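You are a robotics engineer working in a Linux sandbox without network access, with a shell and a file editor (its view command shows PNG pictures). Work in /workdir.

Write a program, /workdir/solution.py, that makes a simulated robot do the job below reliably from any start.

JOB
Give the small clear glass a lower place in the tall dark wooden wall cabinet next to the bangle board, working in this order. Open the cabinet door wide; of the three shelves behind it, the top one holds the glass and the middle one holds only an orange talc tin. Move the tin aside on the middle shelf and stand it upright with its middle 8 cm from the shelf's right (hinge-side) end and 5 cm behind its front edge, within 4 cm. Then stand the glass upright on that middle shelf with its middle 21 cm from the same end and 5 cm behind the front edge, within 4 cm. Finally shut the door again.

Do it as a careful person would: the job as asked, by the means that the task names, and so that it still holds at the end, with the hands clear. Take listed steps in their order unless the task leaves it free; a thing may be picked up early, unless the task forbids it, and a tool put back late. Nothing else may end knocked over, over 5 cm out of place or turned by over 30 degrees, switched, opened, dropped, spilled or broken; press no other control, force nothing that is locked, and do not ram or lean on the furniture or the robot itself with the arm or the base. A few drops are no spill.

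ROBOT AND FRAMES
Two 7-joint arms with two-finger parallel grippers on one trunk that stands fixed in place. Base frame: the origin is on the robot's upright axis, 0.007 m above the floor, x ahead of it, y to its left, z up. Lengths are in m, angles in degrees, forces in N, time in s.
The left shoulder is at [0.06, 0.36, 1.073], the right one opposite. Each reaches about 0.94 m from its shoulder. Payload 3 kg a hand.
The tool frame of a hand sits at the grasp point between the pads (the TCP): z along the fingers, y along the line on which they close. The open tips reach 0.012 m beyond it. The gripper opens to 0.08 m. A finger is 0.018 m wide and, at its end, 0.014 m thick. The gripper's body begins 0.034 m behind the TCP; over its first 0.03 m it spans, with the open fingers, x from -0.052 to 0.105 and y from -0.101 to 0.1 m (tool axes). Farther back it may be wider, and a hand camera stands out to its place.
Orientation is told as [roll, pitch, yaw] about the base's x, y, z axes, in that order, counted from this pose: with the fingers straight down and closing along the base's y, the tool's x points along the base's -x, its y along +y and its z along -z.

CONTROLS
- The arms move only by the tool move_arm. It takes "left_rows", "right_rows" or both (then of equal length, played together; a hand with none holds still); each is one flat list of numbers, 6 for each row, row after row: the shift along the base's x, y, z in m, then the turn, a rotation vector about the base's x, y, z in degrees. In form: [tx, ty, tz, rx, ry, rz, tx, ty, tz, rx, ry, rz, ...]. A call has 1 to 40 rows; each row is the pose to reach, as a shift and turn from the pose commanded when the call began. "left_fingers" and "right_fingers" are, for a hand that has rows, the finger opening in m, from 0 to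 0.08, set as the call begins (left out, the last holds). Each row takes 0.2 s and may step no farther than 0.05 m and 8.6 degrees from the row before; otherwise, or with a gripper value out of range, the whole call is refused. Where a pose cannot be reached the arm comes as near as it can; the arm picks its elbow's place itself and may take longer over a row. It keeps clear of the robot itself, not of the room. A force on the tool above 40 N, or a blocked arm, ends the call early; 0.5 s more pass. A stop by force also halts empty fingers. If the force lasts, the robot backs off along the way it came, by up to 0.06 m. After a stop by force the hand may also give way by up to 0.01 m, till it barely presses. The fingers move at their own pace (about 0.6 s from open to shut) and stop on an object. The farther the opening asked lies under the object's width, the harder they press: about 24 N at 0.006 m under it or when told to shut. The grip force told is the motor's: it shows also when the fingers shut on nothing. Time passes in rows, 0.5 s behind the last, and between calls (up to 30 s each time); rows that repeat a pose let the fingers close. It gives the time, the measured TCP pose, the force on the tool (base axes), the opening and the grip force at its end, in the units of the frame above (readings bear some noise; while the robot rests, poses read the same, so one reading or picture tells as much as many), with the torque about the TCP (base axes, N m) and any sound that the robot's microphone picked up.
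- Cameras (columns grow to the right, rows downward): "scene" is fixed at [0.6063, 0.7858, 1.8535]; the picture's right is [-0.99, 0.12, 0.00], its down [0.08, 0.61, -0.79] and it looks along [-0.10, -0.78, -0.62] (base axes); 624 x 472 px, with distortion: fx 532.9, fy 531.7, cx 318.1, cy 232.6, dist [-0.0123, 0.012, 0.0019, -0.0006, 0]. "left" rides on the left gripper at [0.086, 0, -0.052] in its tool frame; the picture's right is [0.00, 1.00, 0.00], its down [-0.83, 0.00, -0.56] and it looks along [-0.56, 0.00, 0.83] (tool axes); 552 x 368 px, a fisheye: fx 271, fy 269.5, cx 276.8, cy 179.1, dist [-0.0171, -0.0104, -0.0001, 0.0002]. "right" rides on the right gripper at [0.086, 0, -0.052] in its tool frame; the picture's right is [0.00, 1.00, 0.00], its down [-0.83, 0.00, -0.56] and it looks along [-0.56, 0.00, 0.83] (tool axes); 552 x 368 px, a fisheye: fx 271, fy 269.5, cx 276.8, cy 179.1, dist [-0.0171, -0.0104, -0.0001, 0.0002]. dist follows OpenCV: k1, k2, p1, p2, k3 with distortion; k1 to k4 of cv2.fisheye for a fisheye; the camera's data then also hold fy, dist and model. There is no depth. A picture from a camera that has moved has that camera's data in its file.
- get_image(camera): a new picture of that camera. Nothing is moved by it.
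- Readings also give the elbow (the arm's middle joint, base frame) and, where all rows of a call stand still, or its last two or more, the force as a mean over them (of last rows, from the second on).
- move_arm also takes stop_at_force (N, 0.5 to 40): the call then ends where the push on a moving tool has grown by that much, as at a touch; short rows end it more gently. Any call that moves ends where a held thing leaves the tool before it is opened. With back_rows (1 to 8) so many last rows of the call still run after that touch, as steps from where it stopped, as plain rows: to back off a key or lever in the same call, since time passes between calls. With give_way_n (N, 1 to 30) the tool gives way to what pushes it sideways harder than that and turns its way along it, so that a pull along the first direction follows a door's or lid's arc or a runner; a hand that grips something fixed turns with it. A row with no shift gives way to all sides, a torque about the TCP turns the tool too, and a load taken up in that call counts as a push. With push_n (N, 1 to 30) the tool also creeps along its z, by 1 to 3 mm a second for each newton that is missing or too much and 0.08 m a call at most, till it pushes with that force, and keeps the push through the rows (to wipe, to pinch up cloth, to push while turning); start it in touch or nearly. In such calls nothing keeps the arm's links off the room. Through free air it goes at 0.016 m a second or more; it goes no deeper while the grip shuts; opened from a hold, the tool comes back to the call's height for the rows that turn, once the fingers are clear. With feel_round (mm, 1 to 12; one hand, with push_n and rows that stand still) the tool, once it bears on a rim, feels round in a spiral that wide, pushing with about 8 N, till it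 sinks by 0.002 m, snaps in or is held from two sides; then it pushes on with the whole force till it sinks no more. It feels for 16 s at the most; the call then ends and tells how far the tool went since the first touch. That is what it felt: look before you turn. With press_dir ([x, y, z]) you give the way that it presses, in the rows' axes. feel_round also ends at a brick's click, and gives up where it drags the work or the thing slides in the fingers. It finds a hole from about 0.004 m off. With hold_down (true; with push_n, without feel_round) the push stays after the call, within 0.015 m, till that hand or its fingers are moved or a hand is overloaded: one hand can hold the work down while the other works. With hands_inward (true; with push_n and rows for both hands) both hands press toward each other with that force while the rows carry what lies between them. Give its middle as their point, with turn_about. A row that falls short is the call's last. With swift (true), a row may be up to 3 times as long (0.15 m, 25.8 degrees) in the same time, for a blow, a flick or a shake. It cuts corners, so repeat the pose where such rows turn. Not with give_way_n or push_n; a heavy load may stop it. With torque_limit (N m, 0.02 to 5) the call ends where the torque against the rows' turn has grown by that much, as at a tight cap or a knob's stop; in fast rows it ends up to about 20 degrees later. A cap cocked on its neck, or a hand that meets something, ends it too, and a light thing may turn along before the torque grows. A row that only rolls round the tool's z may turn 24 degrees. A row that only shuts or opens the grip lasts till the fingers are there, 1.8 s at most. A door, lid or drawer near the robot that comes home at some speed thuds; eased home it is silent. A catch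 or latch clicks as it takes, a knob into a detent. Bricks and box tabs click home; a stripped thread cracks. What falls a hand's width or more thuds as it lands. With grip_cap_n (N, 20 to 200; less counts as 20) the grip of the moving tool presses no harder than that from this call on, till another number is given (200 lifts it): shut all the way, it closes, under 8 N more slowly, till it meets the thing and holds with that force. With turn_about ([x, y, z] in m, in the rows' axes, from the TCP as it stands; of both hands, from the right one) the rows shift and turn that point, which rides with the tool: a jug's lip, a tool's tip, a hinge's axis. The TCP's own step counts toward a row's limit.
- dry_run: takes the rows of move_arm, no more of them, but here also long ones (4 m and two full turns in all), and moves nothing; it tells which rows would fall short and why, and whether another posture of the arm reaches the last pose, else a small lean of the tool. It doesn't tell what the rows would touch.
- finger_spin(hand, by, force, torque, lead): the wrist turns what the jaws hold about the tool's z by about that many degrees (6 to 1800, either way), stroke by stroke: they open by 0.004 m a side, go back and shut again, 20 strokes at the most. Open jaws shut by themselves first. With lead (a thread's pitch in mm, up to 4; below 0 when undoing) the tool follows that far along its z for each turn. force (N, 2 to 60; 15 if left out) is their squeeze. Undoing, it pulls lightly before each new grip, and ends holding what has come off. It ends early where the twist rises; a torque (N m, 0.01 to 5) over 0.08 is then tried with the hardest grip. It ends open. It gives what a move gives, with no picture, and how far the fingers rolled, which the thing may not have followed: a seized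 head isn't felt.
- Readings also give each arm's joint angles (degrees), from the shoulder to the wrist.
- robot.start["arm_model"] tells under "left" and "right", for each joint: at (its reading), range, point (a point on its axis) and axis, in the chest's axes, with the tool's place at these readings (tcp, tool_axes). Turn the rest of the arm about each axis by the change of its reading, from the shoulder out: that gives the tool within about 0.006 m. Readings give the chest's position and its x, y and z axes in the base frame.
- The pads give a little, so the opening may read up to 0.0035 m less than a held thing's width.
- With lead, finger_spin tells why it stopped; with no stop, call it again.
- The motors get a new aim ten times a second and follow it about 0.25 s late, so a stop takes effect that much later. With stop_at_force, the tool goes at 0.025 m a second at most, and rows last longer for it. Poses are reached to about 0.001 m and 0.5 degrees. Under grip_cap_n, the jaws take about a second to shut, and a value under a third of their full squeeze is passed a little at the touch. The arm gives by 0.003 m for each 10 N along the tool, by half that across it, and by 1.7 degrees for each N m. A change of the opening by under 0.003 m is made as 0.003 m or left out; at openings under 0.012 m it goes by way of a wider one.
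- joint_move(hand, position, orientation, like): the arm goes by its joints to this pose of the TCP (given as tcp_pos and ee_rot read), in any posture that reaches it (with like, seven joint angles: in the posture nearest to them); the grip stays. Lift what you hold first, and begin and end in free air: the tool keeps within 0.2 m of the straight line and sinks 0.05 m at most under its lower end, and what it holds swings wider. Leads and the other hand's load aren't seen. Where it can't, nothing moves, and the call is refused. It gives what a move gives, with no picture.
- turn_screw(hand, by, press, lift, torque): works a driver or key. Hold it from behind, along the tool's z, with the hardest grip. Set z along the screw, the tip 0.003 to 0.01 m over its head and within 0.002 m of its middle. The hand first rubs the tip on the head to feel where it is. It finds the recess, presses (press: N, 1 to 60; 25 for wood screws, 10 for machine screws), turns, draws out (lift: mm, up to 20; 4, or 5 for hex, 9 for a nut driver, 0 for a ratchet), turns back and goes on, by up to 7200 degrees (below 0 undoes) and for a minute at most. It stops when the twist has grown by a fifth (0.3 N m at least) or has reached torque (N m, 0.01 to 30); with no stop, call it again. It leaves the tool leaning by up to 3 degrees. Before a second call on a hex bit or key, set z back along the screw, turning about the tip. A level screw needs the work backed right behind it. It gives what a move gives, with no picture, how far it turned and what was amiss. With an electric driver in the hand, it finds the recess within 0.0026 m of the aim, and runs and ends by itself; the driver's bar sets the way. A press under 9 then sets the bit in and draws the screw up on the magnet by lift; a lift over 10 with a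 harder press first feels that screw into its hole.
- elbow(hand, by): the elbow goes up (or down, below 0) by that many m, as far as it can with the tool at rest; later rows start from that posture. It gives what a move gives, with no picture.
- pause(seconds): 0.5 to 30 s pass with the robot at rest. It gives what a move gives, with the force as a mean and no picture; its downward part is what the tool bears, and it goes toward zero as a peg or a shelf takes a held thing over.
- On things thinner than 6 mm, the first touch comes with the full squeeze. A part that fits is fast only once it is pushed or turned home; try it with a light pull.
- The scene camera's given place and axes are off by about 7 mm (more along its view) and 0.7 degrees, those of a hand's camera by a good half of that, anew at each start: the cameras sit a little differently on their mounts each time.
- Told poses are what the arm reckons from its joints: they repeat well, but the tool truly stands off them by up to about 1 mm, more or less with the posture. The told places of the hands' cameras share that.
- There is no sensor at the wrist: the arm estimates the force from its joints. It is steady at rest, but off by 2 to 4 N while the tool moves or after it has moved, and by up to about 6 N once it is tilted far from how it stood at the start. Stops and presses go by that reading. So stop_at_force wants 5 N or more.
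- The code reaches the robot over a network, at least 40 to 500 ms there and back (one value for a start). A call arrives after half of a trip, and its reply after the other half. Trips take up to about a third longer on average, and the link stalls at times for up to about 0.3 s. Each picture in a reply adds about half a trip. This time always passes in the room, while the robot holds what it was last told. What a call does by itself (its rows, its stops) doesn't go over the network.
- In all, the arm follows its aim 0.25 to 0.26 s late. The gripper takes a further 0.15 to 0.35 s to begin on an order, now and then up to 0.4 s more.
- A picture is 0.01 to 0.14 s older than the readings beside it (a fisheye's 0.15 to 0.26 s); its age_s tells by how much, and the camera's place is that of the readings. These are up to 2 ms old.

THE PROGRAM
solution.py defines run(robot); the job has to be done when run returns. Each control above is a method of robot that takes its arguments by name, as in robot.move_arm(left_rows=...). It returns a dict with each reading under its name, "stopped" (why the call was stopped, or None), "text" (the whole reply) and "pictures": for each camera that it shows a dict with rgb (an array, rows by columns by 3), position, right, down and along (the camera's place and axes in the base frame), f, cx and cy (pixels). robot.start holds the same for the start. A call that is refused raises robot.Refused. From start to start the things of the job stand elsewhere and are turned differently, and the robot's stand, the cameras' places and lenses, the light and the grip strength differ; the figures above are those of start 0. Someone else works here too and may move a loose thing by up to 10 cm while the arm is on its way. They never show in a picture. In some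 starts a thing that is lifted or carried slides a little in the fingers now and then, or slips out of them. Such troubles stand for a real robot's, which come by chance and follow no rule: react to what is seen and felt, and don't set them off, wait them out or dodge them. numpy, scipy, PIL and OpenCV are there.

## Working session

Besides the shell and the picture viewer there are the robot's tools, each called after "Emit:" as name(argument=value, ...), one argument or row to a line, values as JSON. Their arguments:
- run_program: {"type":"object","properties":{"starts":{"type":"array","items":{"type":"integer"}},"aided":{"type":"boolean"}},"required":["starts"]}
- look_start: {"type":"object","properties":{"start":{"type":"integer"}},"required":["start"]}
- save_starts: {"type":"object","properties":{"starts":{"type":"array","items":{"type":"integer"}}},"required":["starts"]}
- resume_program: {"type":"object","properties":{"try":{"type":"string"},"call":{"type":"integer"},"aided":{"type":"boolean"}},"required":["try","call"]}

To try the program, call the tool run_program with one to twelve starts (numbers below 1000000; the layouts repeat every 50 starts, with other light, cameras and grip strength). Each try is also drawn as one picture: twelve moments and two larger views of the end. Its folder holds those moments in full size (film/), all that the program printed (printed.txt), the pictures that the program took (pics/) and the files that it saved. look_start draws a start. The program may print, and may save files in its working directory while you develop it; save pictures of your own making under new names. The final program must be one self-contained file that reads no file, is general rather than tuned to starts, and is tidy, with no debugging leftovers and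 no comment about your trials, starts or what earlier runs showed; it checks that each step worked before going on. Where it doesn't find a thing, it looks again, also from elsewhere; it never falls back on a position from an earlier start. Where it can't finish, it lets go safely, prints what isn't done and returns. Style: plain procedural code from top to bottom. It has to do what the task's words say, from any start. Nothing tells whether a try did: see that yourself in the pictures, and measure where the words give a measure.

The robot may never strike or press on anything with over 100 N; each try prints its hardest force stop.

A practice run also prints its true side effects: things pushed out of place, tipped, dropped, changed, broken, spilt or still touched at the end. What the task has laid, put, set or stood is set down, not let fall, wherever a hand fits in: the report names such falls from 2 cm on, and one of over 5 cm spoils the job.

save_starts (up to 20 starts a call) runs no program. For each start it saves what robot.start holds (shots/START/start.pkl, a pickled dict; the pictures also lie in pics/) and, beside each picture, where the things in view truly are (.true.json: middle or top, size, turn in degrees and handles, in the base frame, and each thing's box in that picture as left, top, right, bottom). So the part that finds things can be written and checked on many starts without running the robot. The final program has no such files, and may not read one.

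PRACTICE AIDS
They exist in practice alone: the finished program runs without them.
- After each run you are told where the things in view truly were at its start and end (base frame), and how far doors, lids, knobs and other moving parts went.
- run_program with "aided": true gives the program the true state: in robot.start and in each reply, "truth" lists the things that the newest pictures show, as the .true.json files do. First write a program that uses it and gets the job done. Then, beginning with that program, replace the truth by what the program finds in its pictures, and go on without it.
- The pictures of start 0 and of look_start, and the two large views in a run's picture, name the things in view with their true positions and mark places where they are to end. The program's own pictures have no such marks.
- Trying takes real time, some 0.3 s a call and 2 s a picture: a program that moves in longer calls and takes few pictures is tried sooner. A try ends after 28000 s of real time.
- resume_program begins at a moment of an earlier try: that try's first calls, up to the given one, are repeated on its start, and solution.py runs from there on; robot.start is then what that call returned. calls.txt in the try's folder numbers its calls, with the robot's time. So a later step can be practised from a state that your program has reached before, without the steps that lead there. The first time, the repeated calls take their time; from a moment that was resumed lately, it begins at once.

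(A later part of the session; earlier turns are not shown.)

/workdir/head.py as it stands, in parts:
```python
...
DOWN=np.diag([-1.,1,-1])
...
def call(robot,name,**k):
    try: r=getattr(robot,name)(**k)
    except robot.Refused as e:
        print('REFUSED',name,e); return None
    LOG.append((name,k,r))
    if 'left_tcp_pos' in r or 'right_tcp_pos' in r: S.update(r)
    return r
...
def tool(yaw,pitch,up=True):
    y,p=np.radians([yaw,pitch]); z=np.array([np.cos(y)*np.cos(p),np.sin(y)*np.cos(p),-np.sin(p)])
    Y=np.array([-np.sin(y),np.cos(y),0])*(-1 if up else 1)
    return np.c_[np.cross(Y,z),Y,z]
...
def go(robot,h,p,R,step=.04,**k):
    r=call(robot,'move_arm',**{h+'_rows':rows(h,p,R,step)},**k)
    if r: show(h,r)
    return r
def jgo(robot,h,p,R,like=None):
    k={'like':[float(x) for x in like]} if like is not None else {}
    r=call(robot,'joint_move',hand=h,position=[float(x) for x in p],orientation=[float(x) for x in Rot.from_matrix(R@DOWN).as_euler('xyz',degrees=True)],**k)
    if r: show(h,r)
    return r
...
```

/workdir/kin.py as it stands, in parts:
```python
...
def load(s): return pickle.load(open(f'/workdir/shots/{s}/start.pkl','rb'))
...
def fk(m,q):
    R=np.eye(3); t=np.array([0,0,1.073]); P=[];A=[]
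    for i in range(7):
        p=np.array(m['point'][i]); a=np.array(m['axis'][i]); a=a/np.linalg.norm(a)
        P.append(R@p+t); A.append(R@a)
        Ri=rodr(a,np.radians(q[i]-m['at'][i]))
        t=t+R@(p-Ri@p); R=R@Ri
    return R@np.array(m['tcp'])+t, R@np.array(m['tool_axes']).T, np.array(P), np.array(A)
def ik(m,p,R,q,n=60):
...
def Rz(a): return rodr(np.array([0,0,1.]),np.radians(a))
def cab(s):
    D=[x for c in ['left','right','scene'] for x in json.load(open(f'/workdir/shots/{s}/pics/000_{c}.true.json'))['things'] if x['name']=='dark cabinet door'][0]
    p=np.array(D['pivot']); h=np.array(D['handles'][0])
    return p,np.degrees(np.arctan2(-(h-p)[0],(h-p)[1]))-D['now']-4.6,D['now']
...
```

```bash
cd /workdir; ls runs/003_start6 runs/003_start6/*/; cut -c1-900 runs/003_start6/printed.txt | head -70; cut -c1-150 runs/003_start6/calls.txt | head -8
```

```text
runs/003_start6:
calls.txt
film
film.png
log.pkl
pics
printed.txt
solution.py

runs/003_start6/film/:
00_0s.png
01_5s.png
02_5s.png
03_11s.png
04_17s.png
05_17s.png
06_23s.png
07_23s.png
08_29s.png
09_37s.png
10_37s.png
11_39s.png

runs/003_start6/pics/:
000_left.json
000_left.png
000_right.json
000_right.png
000_scene.json
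000_scene.png
003_right.json
003_right.png
027_left.json
027_left.png
<class 'list'> [{'name': 'dark cabinet door', 'centre': [0.723, 0.134, 1.117], 'handles': [[0.668, 0.3, 1.075]], 'moves': 'turns', 'axis': [0.0, 0.0, 1.0], 'pivot': [0.723, -0.086, 0.005], 'now': 0.0, 'shut_open': [0.0, 110.0]}, {'name': 'bangle', 'centre': [0.916, -0.506, 1.28], 'size': [0.068, 0.072, 0.014], 'yaw': -86.0, 'tilt': 90, 'foot_top_z': [1.244, 1.316]}, {'name': 'bangle', 'centre': [0.898, -0.226, 1.45], 'size': [0.068, 0.072, 0.014], 'yaw': -86.0, 'tilt': 90, 'foot_top_z': [1.414, 1.486]}, {'name
cpu 0.09719573799999998
right 1.7 [0.4, -0.3595, 1.3494] [0.0, -0.1, 0.0] [1.1, -32.7, -0.7, 108.7, -0.3, 103.8, 0.5] [0.4, 0.3, -2.1] 0.0799 None []
time: 1.7
left_tcp_pos: [0.2936, 0.1644, 1.5407]
left_ee_rot: [0.0, 0.0, 0.0]
left_force: [0.9, -0.4, 0.1]
left_torque: [0.04, -0.05, -0.01]
left_grip_width: 0.0799
left_grip_force: 0.1
left_joint angles: [28.4, -7.8, 8.7, 46.5, 1.9, 141.2, 38.5]
left_elbow: [0.0881, 0.3308, 1.3969]
right_tcp_pos: [0.4, -0.3595, 1.3494]
right_ee_rot: [0.0, -0.1, 0.0]
right_force: [0.4, 0.3, -2.1]
right_torque: [0.04, 0.04, 0.06]
right_grip_width: 0.0799
right_grip_force: 0.1
right_joint angles: [1.1, -32.7, -0.7, 108.7, -0.3, 103.8, 0.5]
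right_elbow: [-0.041, -0.3629, 1.3829]
right joints allow a turn about the tool's z of: [220.0, -320.0]
chest position: [0.0004, 0.0, 1.0731]
chest axes: [[1.0, -0.0001, -0.0003], [0.0001, 1.0, -0.0001], [0.0003, 0.0001, 1.0]]
head pan, tilt: [8.5, 32.8]
right 3.5 [0.3502, -0.361, 1.4506] [0.1, -39.7, 9.7] [4.6, -57.0, -3.8, 121.3, 2.3, 76.4, -8.0] [0.7, 0.3, -1.8] 0.0799 None []
taken dict_keys(['stopped', 'text', 'taken', 'truth', 'pictures'])
right 5.4 [0.3505, -0.1499, 1.4499] [-0.1, -40.1, 10.0] [3.5, -50.5, 19.2, 115.8, 7.7, 73.0, 11.7] [0.5, 0.7, -1.0] 0.0799 None []
right 7.8 [0.2992, -0.5004, 1.4504] [0.2, -40.1, 0.5] [1.5, -61.4, -15.8, 119.7, -6.2, 80.9, -13.0] [1.6, 0.1, -1.6] 0.0799 None []
left 9.6 [0.3297, 0.1005, 1.4999] [0.1, -39.8, -0.2] [28.8, -35.2, 16.5, 97.9, -17.5, 86.6, 41.1] [-1.9, 0.8, -0.1] 0.0799 None []
left 11.2 [0.3303, 0.2992, 1.5002] [-0.3, -39.8, 0.1] [30.9, -52.5, -2.2, 109.8, -19.7, 86.5, 23.8] [-0.6, -1.0, -0.1] 0.0799 None []
left 13.0 [0.3297, 0.5002, 1.4998] [-0.1, -40.3, 0.0] [32.7, -59.8, -20.2, 106.7, -27.3, 89.2, 5.8] [-1.6, 0.3, 0.1] 0.0799 None []
left 14.9 [0.4493, 0.3999, 1.2997] [0.2, -40.3, 0.2] [32.2, -58.6, -24.9, 141.9, -34.9, 55.8, 21.2] [-1.2, -0.2, -0.2] 0.0799 None []
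left 16.7 [0.5507, 0.3001, 1.1506] [0.4, -44.7, -0.4] [29.2, -29.5, -24.9, 149.3, -49.2, 18.1, 43.9] [-1.6, 2.0, 0.2] 0.0799 None []
left 17.9 [0.5504, 0.2002, 1.1503] [-0.2, -45.2, 0.5] [31.0, -23.6, -13.6, 144.6, -52.1, 21.8, 59.8] [-0.8, 0.6, 1.1] 0.0799 None []
left 19.7 [0.5493, 0.4195, 1.15] [-0.5, -44.7, -0.1] [31.8, -35.5, -42.8, 150.0, -46.2, 17.1, 24.7] [-2.1, -0.9, 0.5] 0.0799 None []
left 21.3 [0.6005, 0.4197, 1.1496] [0.3, -45.3, -30.4] [63.9, -49.1, -69.7, 137.8, -36.6, 27.4, -15.9] [-2.2, -0.6, 0.2] 0.0799 None []
left 23.0 [0.4998, 0.3007, 1.1999] [0.5, -45.0, 0.1] [29.6, -43.8, -20.6, 152.4, -44.2, 30.2, 40.0] [-0.8, -0.5, -0.4] 0.0799 None []
{'stopped': None, 'text': 'left hand would fall short: row 5, 6, 7, 8 (row 5: joint 2, 4 at its end (1 is at the shoulder); short by 0.026 m and 0.0 degrees; no clear posture reaches the last pose from here; it does with the tool turned by [15.0, 21.0, 15.0] degrees about the base axes)', 'left hand would fall short': 'row 5, 6, 7, 8 (row 5: joint 2, 4 at its end (1 is at the shoulder); short by 0.026 m and 0.0 degrees; no clear posture reaches the last pose from here; it does with the tool turned by [15.0, 21.0, 15.0] degrees about the base axes)', 'truth': [{'name': 'dark cabinet door', 'centre': [0.723, 0.134, 1.117], 'handles': [[0.668, 0.3, 1.075]], 'moves': 'turns', 'axis': [0.0, 0.0, 1.0], 'pivot': [0.723, -0.086, 0.005], 'now': 0.0, 'shut_open': [0.0, 110.0]}, {'name': 'necklace card', 'centre': [0.679, 0.471, 1.247], 'size': [0.14, 0.006, 0.2], 'yaw': -86.0, 'tilt': 0, 'foot_top
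time: 24.5
left_tcp_pos: [0.5, 0.3007, 1.1998]
left_ee_rot: [0.5, -44.9, -0.1]
left_force: [0.0, 0.5, -0.4]
left_torque: [0.0, -0.31, -0.09]
left_grip_width: 0.0799
left_grip_force: 0.1
left_joint angles: [56.0, -54.6, -38.8, 149.4, -67.1, 47.6, 54.2]
left_elbow: [-0.0201, 0.572, 1.3082]
right_tcp_pos: [0.2993, -0.4995, 1.45]
right_ee_rot: [-0.1, -40.1, 0.4]
right_force: [-1.1, 1.9, -0.4]
right_torque: [-0.18, -0.31, -0.2]
right_grip_width: 0.0799
right_grip_force: 0.1
right_joint angles: [1.3, -61.5, -15.5, 119.9, -6.3, 80.7, -12.8]
right_elbow: [-0.1791, -0.387, 1.293]
chest position: [0.0002, 0.0, 1.0731]
chest axes: [[1.0, -0.0001, -0.0001], [0.0001, 1.0, -0.0001], [0.0001, 0.0001, 1.0]]
head pan, tilt: [8.5, 32.8]
left 25.3 [0.4997, 0.3001, 1.2201] [-0.2, -45.0, 0.4] [57.2, -55.4, -37.7, 147.2, -65.0, 50.1, 52.8] [-1.4, -0.1, -1.2] 0.0799 None []
left 27.1 [0.5005, 0.1, 1.2205] [-0.1, -44.9, 0.1] [69.6, -30.3, -28.2, 134.6, -58.8, 49.5, 71.7] [-1.7, -0.7, 0.3] 0.0799 None []
left 28.9 [0.4993, -0.1006, 1.2199] [-0.1, -44.9, 0.1] [73.9, -1.1, -20.3, 108.8, -46.5, 52.1, 76.6] [0.0, -0.9, -0.6] 0.0799 None []
left 31.1 [0.4003, 0.0997, 1.3998] [-0.3, -44.9, -0.1] [76.6, -38.8, -15.1, 117.4, -49.3, 78.9, 63.2] [-0.1, -0.4, -1.2] 0.0799 None []
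REFUSED joint_move it found no way there; nothing moved
None
left 36.8 [0.5007, 0.2009, 1.499] [-18.6, 90.0, 141.3] [-1.5, -39.4, 22.1, 125.4, 75.9, 4.2, 117.9] [-2.6, -0.1, -1.4] 0.0799 None []
left 38.8 [0.499, 0.2004, 1.2512] [-1.3, 80.2, 158.7] [-14.0, -44.9, 36.1, 145.0, 134.2, 14.0, 68.1] [-1.4, -1.3, 0.0] 0.0799 None []
1 1.7 s move_arm
2 3.5 s move_arm
3 3.6 s get_image
4 5.4 s move_arm
5 7.8 s move_arm
6 9.6 s move_arm
7 11.2 s move_arm
8 13.0 s move_arm
```

View /workdir/runs/003_start6/film.png

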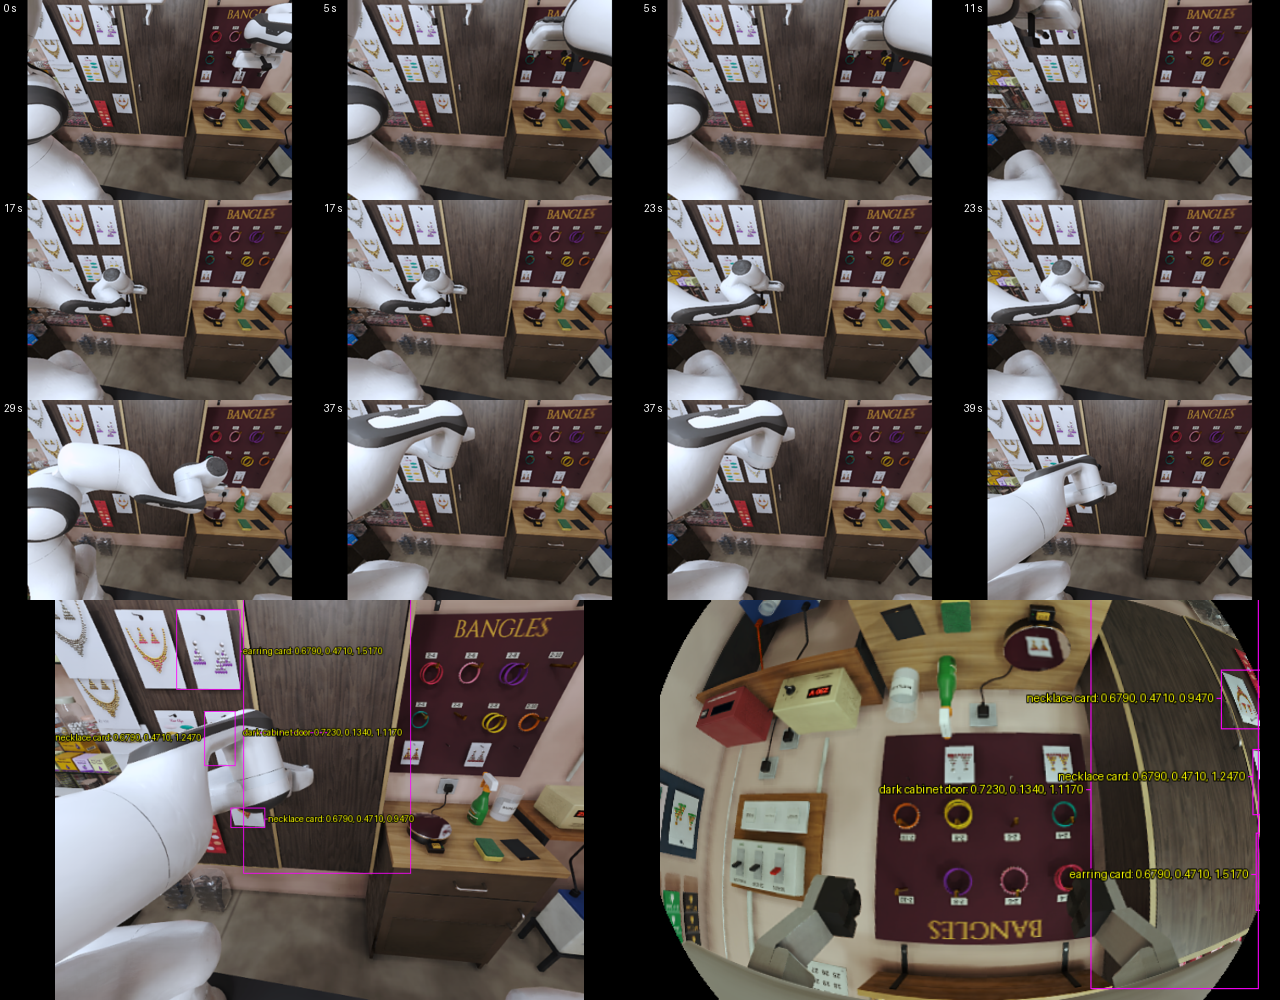

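```bash
cd /workdir; cat > ex2.py <<'E'
from kin import *
import sys
L=pickle.load(open(sys.argv[1]+'/log.pkl','rb'))
S=dict(L[0][2]); M=S['arm_model']
for name,k,r in L[1:]:
    if name=='move_arm':
        h='left' if 'left_rows' in k else 'right'; m=M[h]
        q=np.array(S[h+'_joint angles']); p0,R0,_,_=fk(m,q)
        for row in np.array(k[h+'_rows']).reshape(-1,6):
            q,ok=ik(m,p0+row[:3],Rot.from_rotvec(row[3:],degrees=True).as_matrix()@R0,q)
        print(h,q.round(1),(np.array(r[h+'_joint angles'])-q).round(1),ok, (fk(m,r[h+'_joint angles'])[0]-r[h+'_tcp_pos'])*1000)
    if 'time' in r: S.update(r)
E
python3 ex2.py runs/003_start6
```

```text
right [  1.2 -32.5  -0.7 108.6  -0.4 104.1   0.5] [-0.1 -0.2  0.   0.1  0.1 -0.3  0. ] True [ 0.122 -0.481  0.369]
right [  4.7 -57.3  -3.8 121.7   2.4  75.8  -8.3] [-0.1  0.3  0.  -0.4 -0.1  0.6  0.3] True [-0.195  0.017 -0.138]
right [  3.3 -50.6  19.2 115.8   8.   73.2  11.6] [ 0.2  0.1  0.  -0.  -0.3 -0.2  0.1] True [-0.267  0.815  0.49 ]
right [  1.1 -61.4 -15.4 119.8  -6.3  80.7 -12.6] [ 0.4 -0.  -0.4 -0.1  0.1  0.2 -0.4] True [ 0.138 -0.363 -0.301]
left [ 29.3 -35.1  16.3  98.  -17.9  86.5  41.7] [-0.5 -0.1  0.2 -0.1  0.4  0.1 -0.6] True [0.152 0.136 0.517]
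left [ 31.  -52.6  -2.2 109.9 -20.   86.5  23.8] [-0.1  0.1 -0.  -0.1  0.3  0.   0. ] True [0.288 0.327 0.02 ]
left [ 31.8 -59.3 -20.1 106.5 -26.7  89.2   5.3] [ 0.9 -0.5 -0.1  0.2 -0.6  0.   0.5] True [ 0.596  0.193 -0.509]
left [ 33.  -58.7 -25.5 141.5 -34.9  56.3  21. ] [-0.8  0.1  0.6  0.4  0.  -0.5  0.2] True [ 0.472 -0.493 -0.543]
left [ 29.1 -29.5 -25.  149.5 -50.1  17.7  45. ] [ 0.1  0.   0.1 -0.2  0.9  0.4 -1.1] True [ 0.248 -0.762 -0.282]
left [ 30.  -23.5 -12.7 144.7 -50.8  21.4  58.3] [ 1.  -0.1 -0.9 -0.1 -1.3  0.4  1.5] True [-0.119 -0.682 -0.321]
left [ 31.2 -35.  -42.3 150.  -47.4  16.6  26.1] [ 0.6 -0.5 -0.5  0.   1.2  0.5 -1.4] True [-0.038 -0.266 -0.466]
left [ 63.6 -48.6 -69.4 137.8 -35.5  27.7 -16.3] [ 0.3 -0.5 -0.3  0.  -1.1 -0.3  0.4] True [-0.015  0.486  0.367]
left [ 29.2 -43.8 -20.4 152.6 -43.2  29.7  39.1] [ 0.4 -0.  -0.2 -0.2 -1.   0.5  0.9] True [ 0.22  -0.071  0.44 ]
left [ 56.8 -55.2 -37.5 147.3 -64.7  49.6  52.4] [ 0.4 -0.2 -0.2 -0.1 -0.3  0.5  0.4] True [0.374 0.164 0.194]
left [ 69.8 -30.5 -28.4 134.7 -59.2  49.7  71.8] [-0.2  0.2  0.2 -0.1  0.4 -0.2 -0.1] True [-0.226 -1.17   0.386]
left [ 78.   -1.1 -24.4 108.7 -46.7  52.1  76.6] [-4.1  0.   4.1  0.1  0.2 -0.  -0. ] True [ 0.227 -0.471 -0.213]
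left [ 73.4 -38.1 -13.3 117.4 -47.7  77.8  62.3] [ 3.2 -0.7 -1.8 -0.  -1.6  1.1  0.9] True [ 0.263  0.572 -0.335]
left [  0.5 -39.   21.  125.6  74.1   3.1 119. ] [-2.  -0.4  1.1 -0.2  1.8  1.1 -1.1] True [ 0.101 -0.089 -0.355]
left [-11.3 -43.1  33.9 144.3 136.   12.3  64.6] [-2.7 -1.8  2.2  0.7 -1.8  1.7  3.5] True [0.486 0.235 0.315]
```

View /workdir/runs/003_start6/pics/027_left.png

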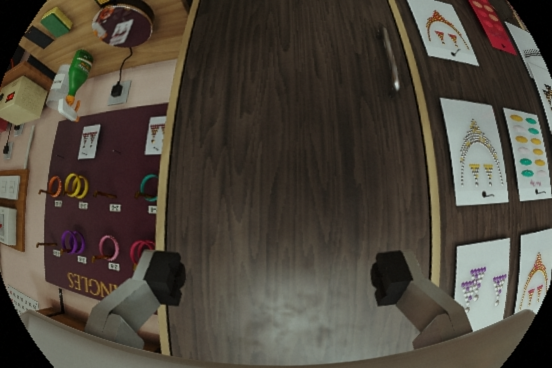

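```bash
cd /workdir; cat >> kin.py <<'E'
import cv2
def project(c,P):
    d=np.asarray(P)-c['position']; x=d@c['right']; y=d@c['down']; z=d@c['along']; k=c['dist']
    if c['model']=='fisheye':
        r=np.hypot(x,y)+1e-9; t=np.arctan2(r,z); t2=t*t; td=t*(1+t2*(k[0]+t2*(k[1]+t2*(k[2]+t2*k[3]))))
        u,v=td*x/r,td*y/r; ok=t<1.0
    else:
        ok=z>0.05; z=np.maximum(z,0.05); x=x/z;y=y/z; r2=x*x+y*y; g=1+r2*(k[0]+r2*(k[1]+r2*k[4])); ok&=r2<1.5
        u=x*g+2*k[2]*x*y+k[3]*(r2+2*x*x); v=y*g+k[2]*(r2+2*y*y)+2*k[3]*x*y
    u=c['f']*u+c['cx']; v=c['fy']*v+c['cy']; H,W=c['rgb'].shape[:2]
    return u,v,ok&(u>0)&(u<W-1)&(v>0)&(v<H-1)
def sample(c,P):
    u,v,ok=project(c,P); return cv2.remap(c['rgb'],u.astype('f4'),v.astype('f4'),cv2.INTER_CUBIC),ok
def save(n,im): cv2.imwrite(f'/workdir/pics/{n}.png',np.ascontiguousarray(np.clip(im,0,255).astype('u1')[...,::-1]) if im.ndim==3 else np.clip(im,0,255).astype('u1'))
def ticks(im,A,B,step=0.1):
    im=np.ascontiguousarray(np.clip(np.nan_to_num(im),0,255).astype('u1'))
    for t in np.arange(-3,3,step):
        if A.min()<t<A.max():
            i=int(np.abs(A-t).argmin()); cv2.line(im,(i,0),(i,12),(0,255,0)); im[::12,i]=(0,255,0); cv2.putText(im,'%.2f'%t,(i+2,22),0,.35,(0,255,0))
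        if B.min()<t<B.max():
            i=int(np.abs(B-t).argmin()); cv2.line(im,(0,i),(12,i),(0,255,0)); im[i,::12]=(0,255,0); cv2.putText(im,'%.2f'%t,(12,i-2),0,.35,(0,255,0))
    return im
E
cat > ex3.py <<'E'
from kin import *
import warnings; warnings.simplefilter('ignore')
def med(P,cams,starts,frame=True):
    st=[]
    for s in starts:
        d=load(s); p,yaw,now=cab(s)
        for cam in cams:
            im,ok=sample(d['pictures'][cam],P@Rz(yaw).T+p if frame else P); im=im.astype('f2'); im[~ok]=np.nan; st.append(im)
    return np.nanmedian(np.array(st).astype('f4'),0)
shut=[s for s in range(40) if cab(s)[2]==0]
Y=np.arange(1.2,-0.75,-.0025); Z=np.arange(2.1,0.4,-.0025); y,z=np.meshgrid(Y,Z)
a=ticks(med(np.dstack([0*y,y,z]),['scene','left'],shut),Y,Z); save('front',a)
X=np.arange(0.3,-0.4,-.0025); Y=np.arange(0.7,-0.9,-.0025); y,x=np.meshgrid(Y,X)
a=ticks(med(np.dstack([x,y,0*y+.74]),['scene'],range(40),False),Y,X)
b=ticks(med(np.dstack([x,y,0*y+.85]),['right'],range(40)),Y,X); save('top',np.vstack([a,b]))
for s in range(40):
    d=load(s)
    if 'head pan, tilt' in d: print(s,d['pictures']['scene']['position'],d['head pan, tilt'])
E
time python3 ex3.py
```

```text
6 [-0.068  0.014  1.53 ] [8.5, 32.8]
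8 [-0.078  0.046  1.536] [28.0, 29.5]
11 [-0.065 -0.01   1.544] [-6.0, 25.2]
16 [-0.066 -0.004  1.538] [-2.2, 28.5]
17 [-0.066  0.012  1.542] [6.7, 26.5]
18 [-0.067 -0.017  1.54 ] [-9.8, 27.6]
20 [-0.069 -0.022  1.534] [-12.8, 30.8]
23 [-0.069 -0.017  1.533] [-10.0, 31.5]
24 [-0.068 -0.017  1.536] [-9.9, 29.5]
37 [-0.066 -0.     1.536] [-0.1, 29.8]
39 [-0.064  0.004  1.548] [2.0, 23.1]
real	0m7.600s
user	0m6.010s
sys	0m1.430s
```

View /workdir/pics/front.png

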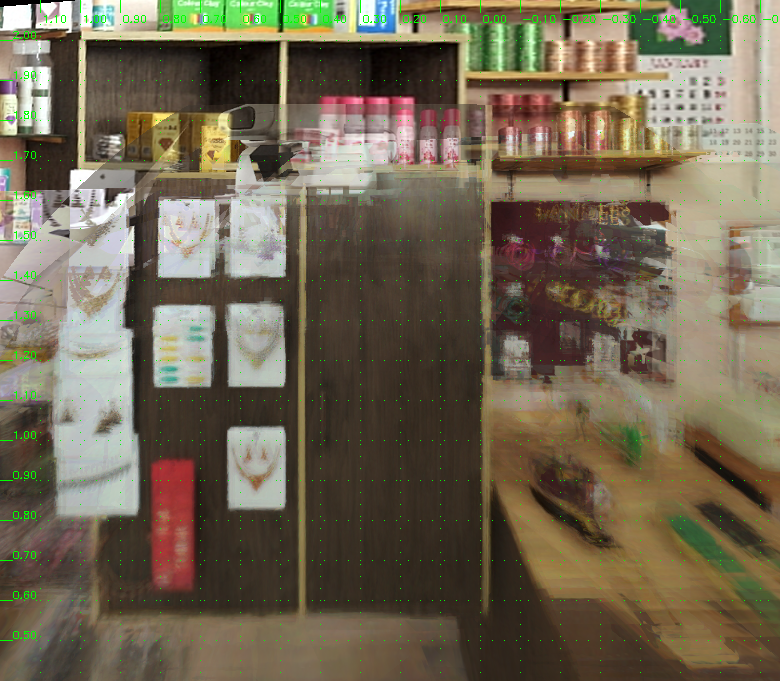

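View /workdir/pics/top.png

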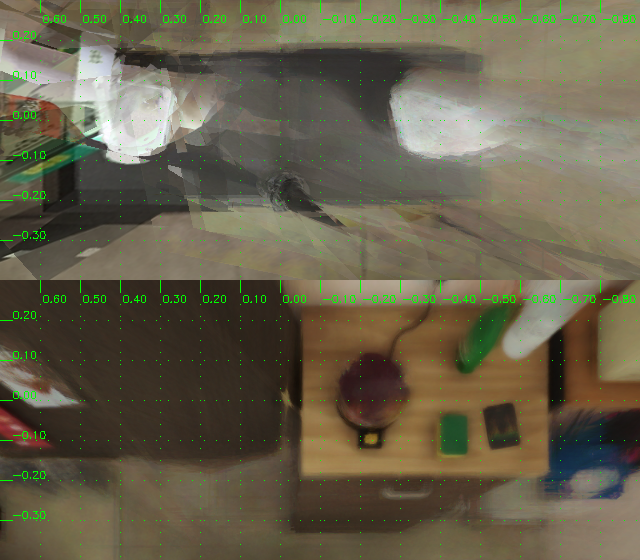

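```bash
cd /workdir; sed -n '/^def rodr/,/^def tool/p' kin.py | head -n -1 > kinpart.py; cat > e1.py <<'E'
def pic(robot,h):
    call(robot,'pause',seconds=0.5); call(robot,'get_image',camera=h)
def qgo(robot,h,q):
    p,R,_,_=fk(robot.start['arm_model'][h],q); print('want',q); return jgo(robot,h,p,R,q)
def main(robot):
    go(robot,'right',[.3,-.6,1.45],tool(0,50,False))
    go(robot,'left',[.3,.1,1.3],DOWN)
    go(robot,'left',[.266,.0,0.92],DOWN); pic(robot,'left')
    go(robot,'left',[.22,.0,0.92],tool(0,110,False)); pic(robot,'left')
    go(robot,'left',[.18,-.08,0.92],tool(-90,100,False)); pic(robot,'left')
    go(robot,'left',[.33,.1,1.3],DOWN)
    go(robot,'left',[.33,.0,1.45],tool(0,60,False)); pic(robot,'left')
    go(robot,'left',[.33,.3,1.45],tool(0,45,False)@Rz(50)); pic(robot,'left')
    go(robot,'left',[.33,.55,1.45],tool(-25,50,False)); pic(robot,'left')
    go(robot,'left',[.4,.4,1.4],tool(-20,30,False)@Rz(-60)); pic(robot,'left')
    go(robot,'left',[.45,.4,1.3],tool(0,50,False)); pic(robot,'left')
    go(robot,'left',[.6,.3,1.13],tool(0,45,False)); pic(robot,'left')
    go(robot,'left',[.6,.2,1.13],tool(20,45,False)); pic(robot,'left')
    go(robot,'left',[.6,.42,1.13],tool(-30,45,False)); pic(robot,'left')
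    go(robot,'left',[.45,.2,1.4],tool(0,45,False)); pic(robot,'left')
    q=np.array(S['left_joint angles'])
    qgo(robot,'left',q+[10,0,-10,0,0,0,-60]); pic(robot,'left')
    qgo(robot,'left',q+[-20,0,20,0,10,-20,-120]); pic(robot,'left')
    qgo(robot,'left',q+[-20,0,20,0,10,-45,-190]); pic(robot,'left')
    qgo(robot,'left',q+[-21,0,20,0,10,-45,-190])
    qgo(robot,'left',q)
E
cat head.py kinpart.py e1.py > solution.py
```

```text
(no output)
```

Emit:
run_program(
  starts=[6],
  aided=true,
)

```text
start 6: the program ran to its end; ended at 67 s after 50 calls; force stops 0; side effects: none; picture: runs/004_start6/film.png
truly, at the start (base frame, m): dark cabinet door middle [0.723, 0.134, 1.117], turned to 0.0 degrees (shut 0.0, open 110.0); bangle middle [0.916, -0.506, 1.28], turned -86.0 degrees; bangle middle [0.898, -0.226, 1.45], turned -86.0 degrees; bangle middle [0.933, -0.224, 1.28], turned -86.0 degrees; bangle middle [0.942, -0.364, 1.45], turned -86.0 degrees; bangle middle [0.951, -0.504, 1.28], turned -86.0 degrees; bangle middle [0.933, -0.224, 1.45], turned -86.0 degrees; earring card middle [0.941, -0.224, 1.132], turned -86.0 degrees; turntable switch middle [0.632, -0.313, 0.881], slid to -0.0 (shut 0.0, open 0.002); turntable plate middle [0.74, -0.306, 0.895], turned to -0.0 degrees (shut 0.0, open 360.0); earring card middle [0.959, -0.503, 1.132], turned -86.0 degrees
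truly, at the end (base frame, m): dark cabinet door middle [0.723, 0.134, 1.117], turned to 0.0 degrees (shut 0.0, open 110.0); earring card middle [0.679, 0.471, 1.517], turned -86.0 degrees; necklace card middle [0.679, 0.471, 1.247], turned -86.0 degrees
truly, parts that move: dark cabinet door turns from 0 (shut) to 110 (open) degrees: 0 at the start, 0 to 0 on the way, 0 at the end; turntable switch slides from 0 (shut) to 2 (open) mm: -0 at the start, -0 to -0 on the way, -0 at the end; turntable plate turns from 0 (shut) to 360 (open) degrees: -0 at the start, -0 to -0 on the way, -0 at the end
0002, 0.9201] [-0.1, 19.7, -0.2] [33.5, -6.6, 27.3, 149.1, 26.6, 50.1, 40.6] [0.0, 0.3, -0.1] 0.0799 None []
left 14.0 [0.1793, -0.08, 0.92] [0.0, 10.3, -90.0] [40.6, 3.5, 34.9, 137.8, -6.0, 49.4, -10.0] [0.1, 0.2, -1.2] 0.0799 None []
left 18.4 [0.3303, 0.1001, 1.3002] [-0.2, 0.0, 0.3] [19.7, -32.0, 16.2, 114.4, 8.7, 96.3, 34.8] [0.1, -1.5, -0.6] 0.0799 None []
left 20.0 [0.3297, 0.0007, 1.4499] [0.1, -30.1, 0.0] [15.3, -24.7, 33.2, 89.9, -8.9, 90.6, 46.7] [-0.6, -0.6, -1.6] 0.0799 None []
left 23.4 [0.3311, 0.2993, 1.4501] [37.8, -27.0, -59.9] [33.5, -61.6, -3.0, 125.1, -24.7, 76.5, -22.3] [-1.5, -1.0, 0.1] 0.0799 None []
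left 26.8 [0.33, 0.5501, 1.4501] [0.0, -39.8, -25.3] [33.1, -63.5, -31.2, 108.2, -16.4, 90.1, -23.7] [-1.4, -0.4, -0.3] 0.0799 None []
left 30.7 [0.4, 0.4005, 1.3999] [-56.2, -25.4, 54.1] [13.4, -64.7, -16.3, 141.9, 5.7, 44.6, 36.7] [-2.7, -0.9, -0.1] 0.0799 None []
left 34.1 [0.4502, 0.4002, 1.2997] [0.1, -40.1, -0.1] [15.3, -53.6, -15.3, 143.1, -17.6, 49.7, 8.0] [-1.7, -0.3, -0.2] 0.0799 None []
left 38.1 [0.5998, 0.2998, 1.1305] [-0.4, -45.0, 0.0] [7.6, -16.6, -4.3, 145.6, -26.3, 6.7, 27.8] [-1.2, -0.6, -1.4] 0.0799 None []
left 41.3 [0.6001, 0.2007, 1.1291] [0.2, -45.0, 20.1] [-6.7, -13.1, 25.1, 134.4, -48.2, 29.5, 76.7] [-1.3, 0.0, -0.5] 0.0799 None []
left 44.7 [0.6003, 0.4187, 1.1306] [-0.1, -44.9, -30.2] [56.1, -35.4, -63.8, 141.2, -6.7, 20.1, -37.9] [-0.6, -2.6, 0.2] 0.0799 None []
left 48.6 [0.4497, 0.1995, 1.4005] [0.5, -45.2, -0.7] [18.1, -42.3, 6.9, 124.9, -15.5, 56.3, 28.3] [-1.9, 0.4, -0.3] 0.0799 None []
want [ 28.2 -42.3  -3.2 124.9 -15.5  56.2 -31.7]
left 52.1 [0.4589, 0.2177, 1.3985] [36.1, -25.2, -69.0] [27.8, -42.2, -3.0, 124.8, -15.2, 56.2, -32.1] [-2.3, -0.6, -1.4] 0.0799 None []
want [ -1.8 -42.3  26.8 124.9  -5.5  36.2 -91.7]
left 55.4 [0.4645, 0.1098, 1.4297] [57.8, 24.7, -109.2] [0.0, -41.8, 25.5, 125.0, -7.7, 36.2, -90.3] [-1.3, -0.2, -0.4] 0.0799 None []
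want [  -1.8  -42.3   26.8  124.9   -5.5   11.2 -161.7]
left 59.0 [0.4468, 0.0749, 1.519] [-37.1, 81.9, 127.1] [0.6, -41.5, 24.8, 124.7, -10.9, 11.7, -157.7] [-1.5, -1.9, 0.1] 0.0799 None []
want [  -2.8  -42.3   26.8  124.9   -5.5   11.2 -161.7]
left 61.5 [0.452, 0.0816, 1.519] [-36.7, 81.9, 128.6] [-0.3, -41.5, 24.8, 124.7, -11.2, 11.7, -157.3] [-2.8, -1.3, -0.5] 0.0799 None []
want [ 18.2 -42.3   6.8 124.9 -15.5  56.2  28.3]
left 66.7 [0.4507, 0.2009, 1.4003] [0.6, -45.3, -0.7] [19.2, -42.2, 6.1, 124.9, -16.6, 56.3, 29.0] [-0.7, -0.4, 0.5] 0.0799 None []
```

```bash
cd /workdir; cat >> kin.py <<'E'
def log(run): return pickle.load(open(run+'/log.pkl','rb'))
def pics(L): return [c for n,k,r in L if n=='get_image' for c in r['pictures'].values()]
def montage(ims,n=3):
    ims=list(ims); ims+= [0*ims[0]]*(-len(ims)%n)
    return np.vstack([np.hstack(ims[i:i+n]) for i in range(0,len(ims),n)])
E
python3 -c "
from kin import *
save('m',montage([c['rgb'] for c in pics(log('runs/004_start6'))]))"
```

```text
(no output)
```

View /workdir/pics/m.png

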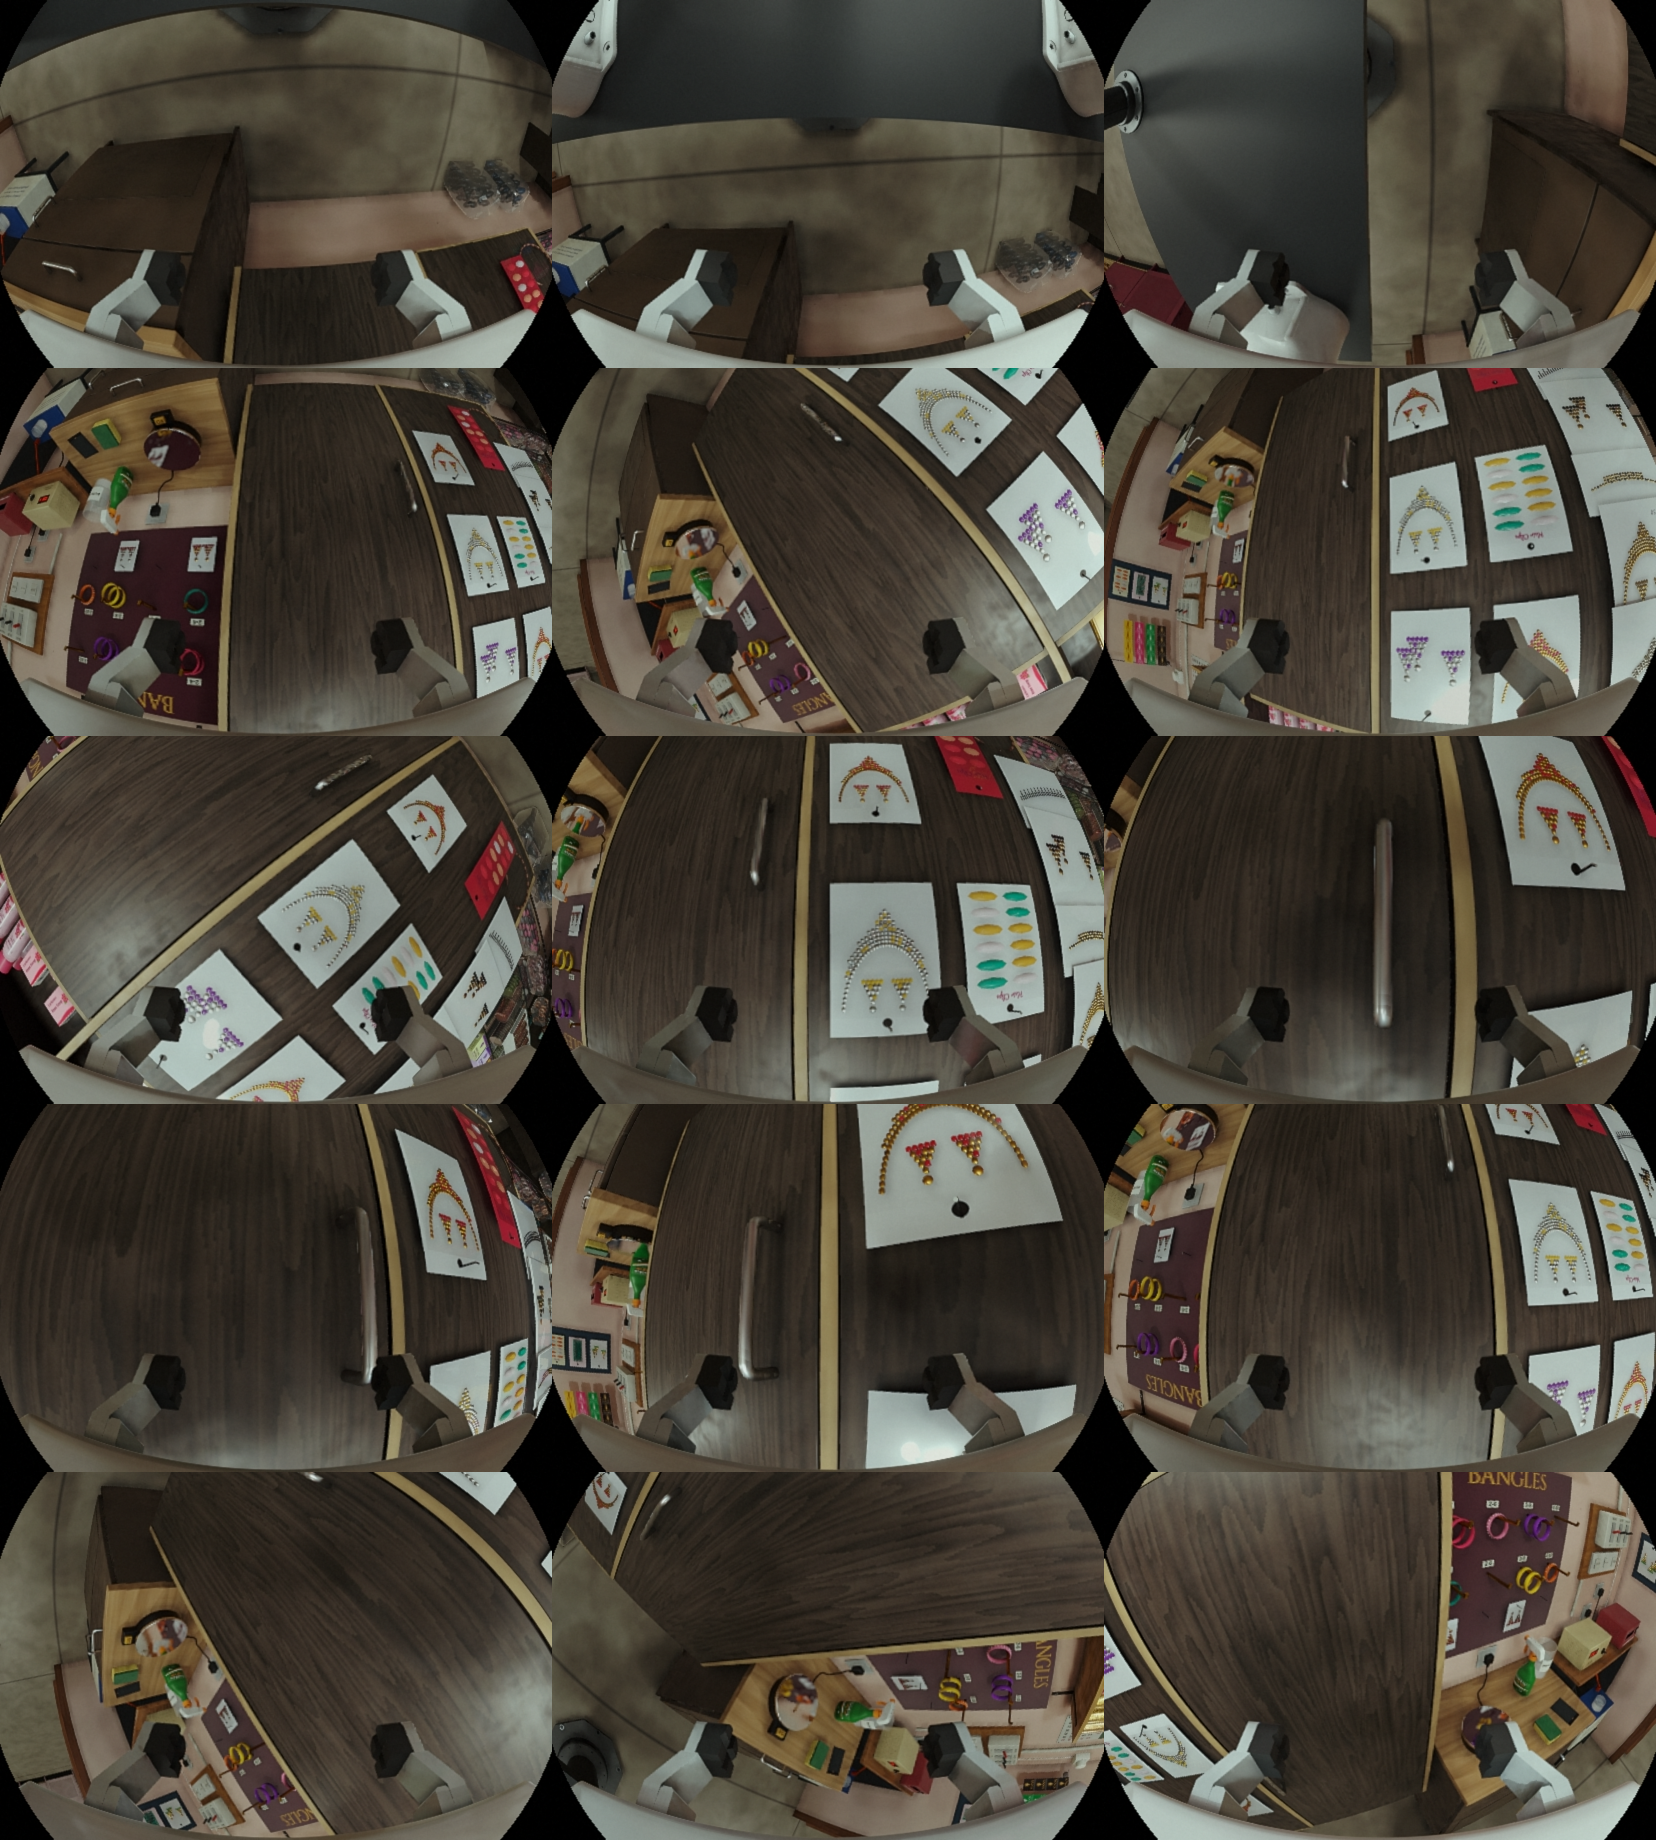

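```bash
cd /workdir; cat > cal.py <<'E'
from kin import *
from scipy.optimize import least_squares
import itertools
def axes(c): return np.c_[c['right'],c['down'],c['along']]
def corrected(c,m):
    A=axes(c); B=A@Rot.from_rotvec(m[3:]).as_matrix()
    return dict(c,position=c['position']+A@m[:3],right=B[:,0],down=B[:,1],along=B[:,2])
def free(c,P):
    u,v,ok=project(c,P); du=np.abs(u-c['cx']); dv=v-c['cy']
    return ok&~((dv>55)&(du>75))&(dv<150)
def texture(c,P):
    im,_=sample(c,P); g=np.log(im.mean(2).astype('f4')+20); g=cv2.GaussianBlur(g,(0,0),1)-cv2.GaussianBlur(g,(0,0),5)
    g/=np.sqrt(cv2.GaussianBlur(g*g,(0,0),8))+.02
    return np.clip(128+45*g,0,255).astype('u1'),cv2.erode(free(c,P).astype('u1'),np.ones((25,25),'u1'))
def calibrate(C,p,yaw,verbose=True):
    st=.002; W=lambda uv: np.stack([0*uv[...,0]-.005,uv[...,0]*st+0.0,uv[...,1]*st+.75],-1)@Rz(yaw).T+p
    P=W(np.dstack(np.meshgrid(np.arange(450.),np.arange(470.)))); m=np.zeros(6)
    for it in range(2):
        K=[corrected(c,m) for c in C]; T=[texture(c,P) for c in K]; M=[]
        for i,j in itertools.combinations(range(len(C)),2):
            if np.linalg.norm(C[i]['position']-C[j]['position'])<.05: continue
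            a=cv2.goodFeaturesToTrack(T[i][0],150,.1,8,mask=T[i][1]&T[j][1],blockSize=9)
            if a is None: continue
            b,ok,err=cv2.calcOpticalFlowPyrLK(T[i][0],T[j][0],a,None,winSize=(17,17),maxLevel=2)
            ok=(ok[:,0]>0)&(err[:,0]<14)
            if ok.sum(): 
                ra=(W(a[ok,0])-K[i]['position'])@axes(K[i]); rb=(W(b[ok,0])-K[j]['position'])@axes(K[j]); M.append((i,j,ra,rb))
        def res(m):
            K=[corrected(c,m) for c in C]; o=[]
            for i,j,ra,rb in M:
                n=np.cross(ra@axes(K[i]).T,rb@axes(K[j]).T); o.append(n@(K[i]['position']-K[j]['position'])/np.linalg.norm(n,axis=1)/.001)
            return np.concatenate(o+[m/[.004,.004,.004,.007,.007,.007]])
        r0=res(np.zeros(6)); m=least_squares(res,m,loss='soft_l1',x_scale=.005).x
    if verbose: print(len(r0),'med',np.median(np.abs(r0)).round(2),np.median(np.abs(res(m))).round(2),m[:3]*1000,np.degrees(m[3:]))
    return m
if __name__=='__main__':
    C=pics(log('runs/004_start6')); p,yaw,_=cab(6)
    for idx in [[3,4,5,6],[3,4,5,6,7],[6,7,8,9,10,11],[3,5,6,14],[4,7,10,14],range(3,15)]:
        m=calibrate([C[i] for i in idx],p,yaw)
    K=[corrected(c,m) for c in C]; pickle.dump(K,open('K6.pkl','wb'))
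E
time python3 cal.py
```

```text
310 med 0.6 0.31 [-0.282  1.039 -2.943] [ 0.048 -0.084 -0.044]
539 med 0.59 0.34 [-0.436  1.35  -3.199] [ 0.068 -0.072 -0.046]
322 med 0.63 0.28 [-1.57   2.453 -3.329] [ 0.19   0.052 -0.002]
428 med 0.88 0.37 [-1.039  0.758 -2.407] [ 0.006  0.03  -0.05 ]
294 med 0.76 0.46 [ 0.159  1.495 -4.152] [ 0.03  -0.082 -0.112]
3936 med 0.77 0.38 [-0.704  1.96  -3.718] [ 0.091  0.011 -0.07 ]
real	0m2.879s
user	0m3.440s
sys	0m0.197s
```

```bash
cd /workdir; cat > ex4.py <<'E'
from kin import *
K=pickle.load(open('K6.pkl','rb')); p,yaw,_=cab(6); print(p,yaw)
W=lambda x,y,z: np.dstack(np.broadcast_arrays(x,y,z))@Rz(yaw).T+p
# plate edge
for i in [0,1,2]:
    X=np.arange(.14,.22,.0005); x,y=np.meshgrid(X,np.r_[np.arange(-.25,-.12,.002)]); im,ok=sample(K[i],np.dstack([x,y,0*x+.74])); g=(im[...,0].astype(float)-.8*im[...,2]).mean(0); print('plate',X[np.argmax(np.gradient(g))],K[i]['position'])
for name,y0 in [('right',-.012),('left',.448)]:
  for i in range(3,15):
    Y=np.arange(y0-.04,y0+.04,.0005); y,z=np.meshgrid(Y,np.arange(.95,1.3,.002)); P=W(0,y,z); im,ok=sample(K[i],P); ok=ok.all(1)
    if ok.sum()<20: continue
    g=np.median(im[ok].astype(float)@[1,1,-1.6],0); d=np.gradient(g)
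    print(name,i,'%.4f %.4f'%(Y[d.argmax()],Y[d.argmin()]),Rz(-yaw)@(K[i]['position']-p))
Y=np.arange(.48,.3,-.0005); Z=np.arange(1.17,.97,-.0005); y,z=np.meshgrid(Y,Z)
save('m',montage([ticks(sample(K[i],W(x,y,z))[0]*1.8,Y,Z,.02) for x in (-.031,.004) for i in [7,8,9,10]],4))
E
python3 ex4.py
```

```text
[ 0.723 -0.086  0.005] 3.5093204256102837
plate 0.16700000000000004 [0.179 0.    0.976]
plate 0.16400000000000003 [ 0.158 -0.     1.002]
plate 0.16650000000000004 [ 0.179 -0.005  0.99 ]
right 3 -0.0185 -0.0030 [-0.49   0.117  1.449]
right 4 -0.0145 0.0005 [-0.442  0.48   1.445]
right 5 -0.0135 0.0035 [-0.443  0.708  1.433]
right 7 -0.0160 0.0020 [-0.344  0.507  1.282]
right 10 -0.0180 0.0050 [-0.176  0.567  1.104]
right 11 -0.0150 -0.0005 [-0.355  0.309  1.373]
right 12 -0.0150 0.0015 [-0.306  0.402  1.397]
right 13 -0.0150 0.0015 [-0.264  0.291  1.488]
right 14 -0.0180 -0.0015 [-0.311  0.186  1.606]
left 3 0.4395 0.4575 [-0.49   0.117  1.449]
left 4 0.4415 0.4585 [-0.442  0.48   1.445]
left 5 0.4430 0.4605 [-0.443  0.708  1.433]
left 6 0.4410 0.4580 [-0.387  0.464  1.386]
left 7 0.4415 0.4585 [-0.344  0.507  1.282]
left 8 0.4415 0.4580 [-0.2    0.399  1.104]
left 9 0.4395 0.4565 [-0.201  0.265  1.102]
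left 10 0.4430 0.4595 [-0.176  0.567  1.104]
left 11 0.4400 0.4575 [-0.355  0.309  1.373]
left 12 0.4410 0.4580 [-0.306  0.402  1.397]
left 13 0.4390 0.4565 [-0.264  0.291  1.488]
left 14 0.4385 0.4545 [-0.311  0.186  1.606]
```

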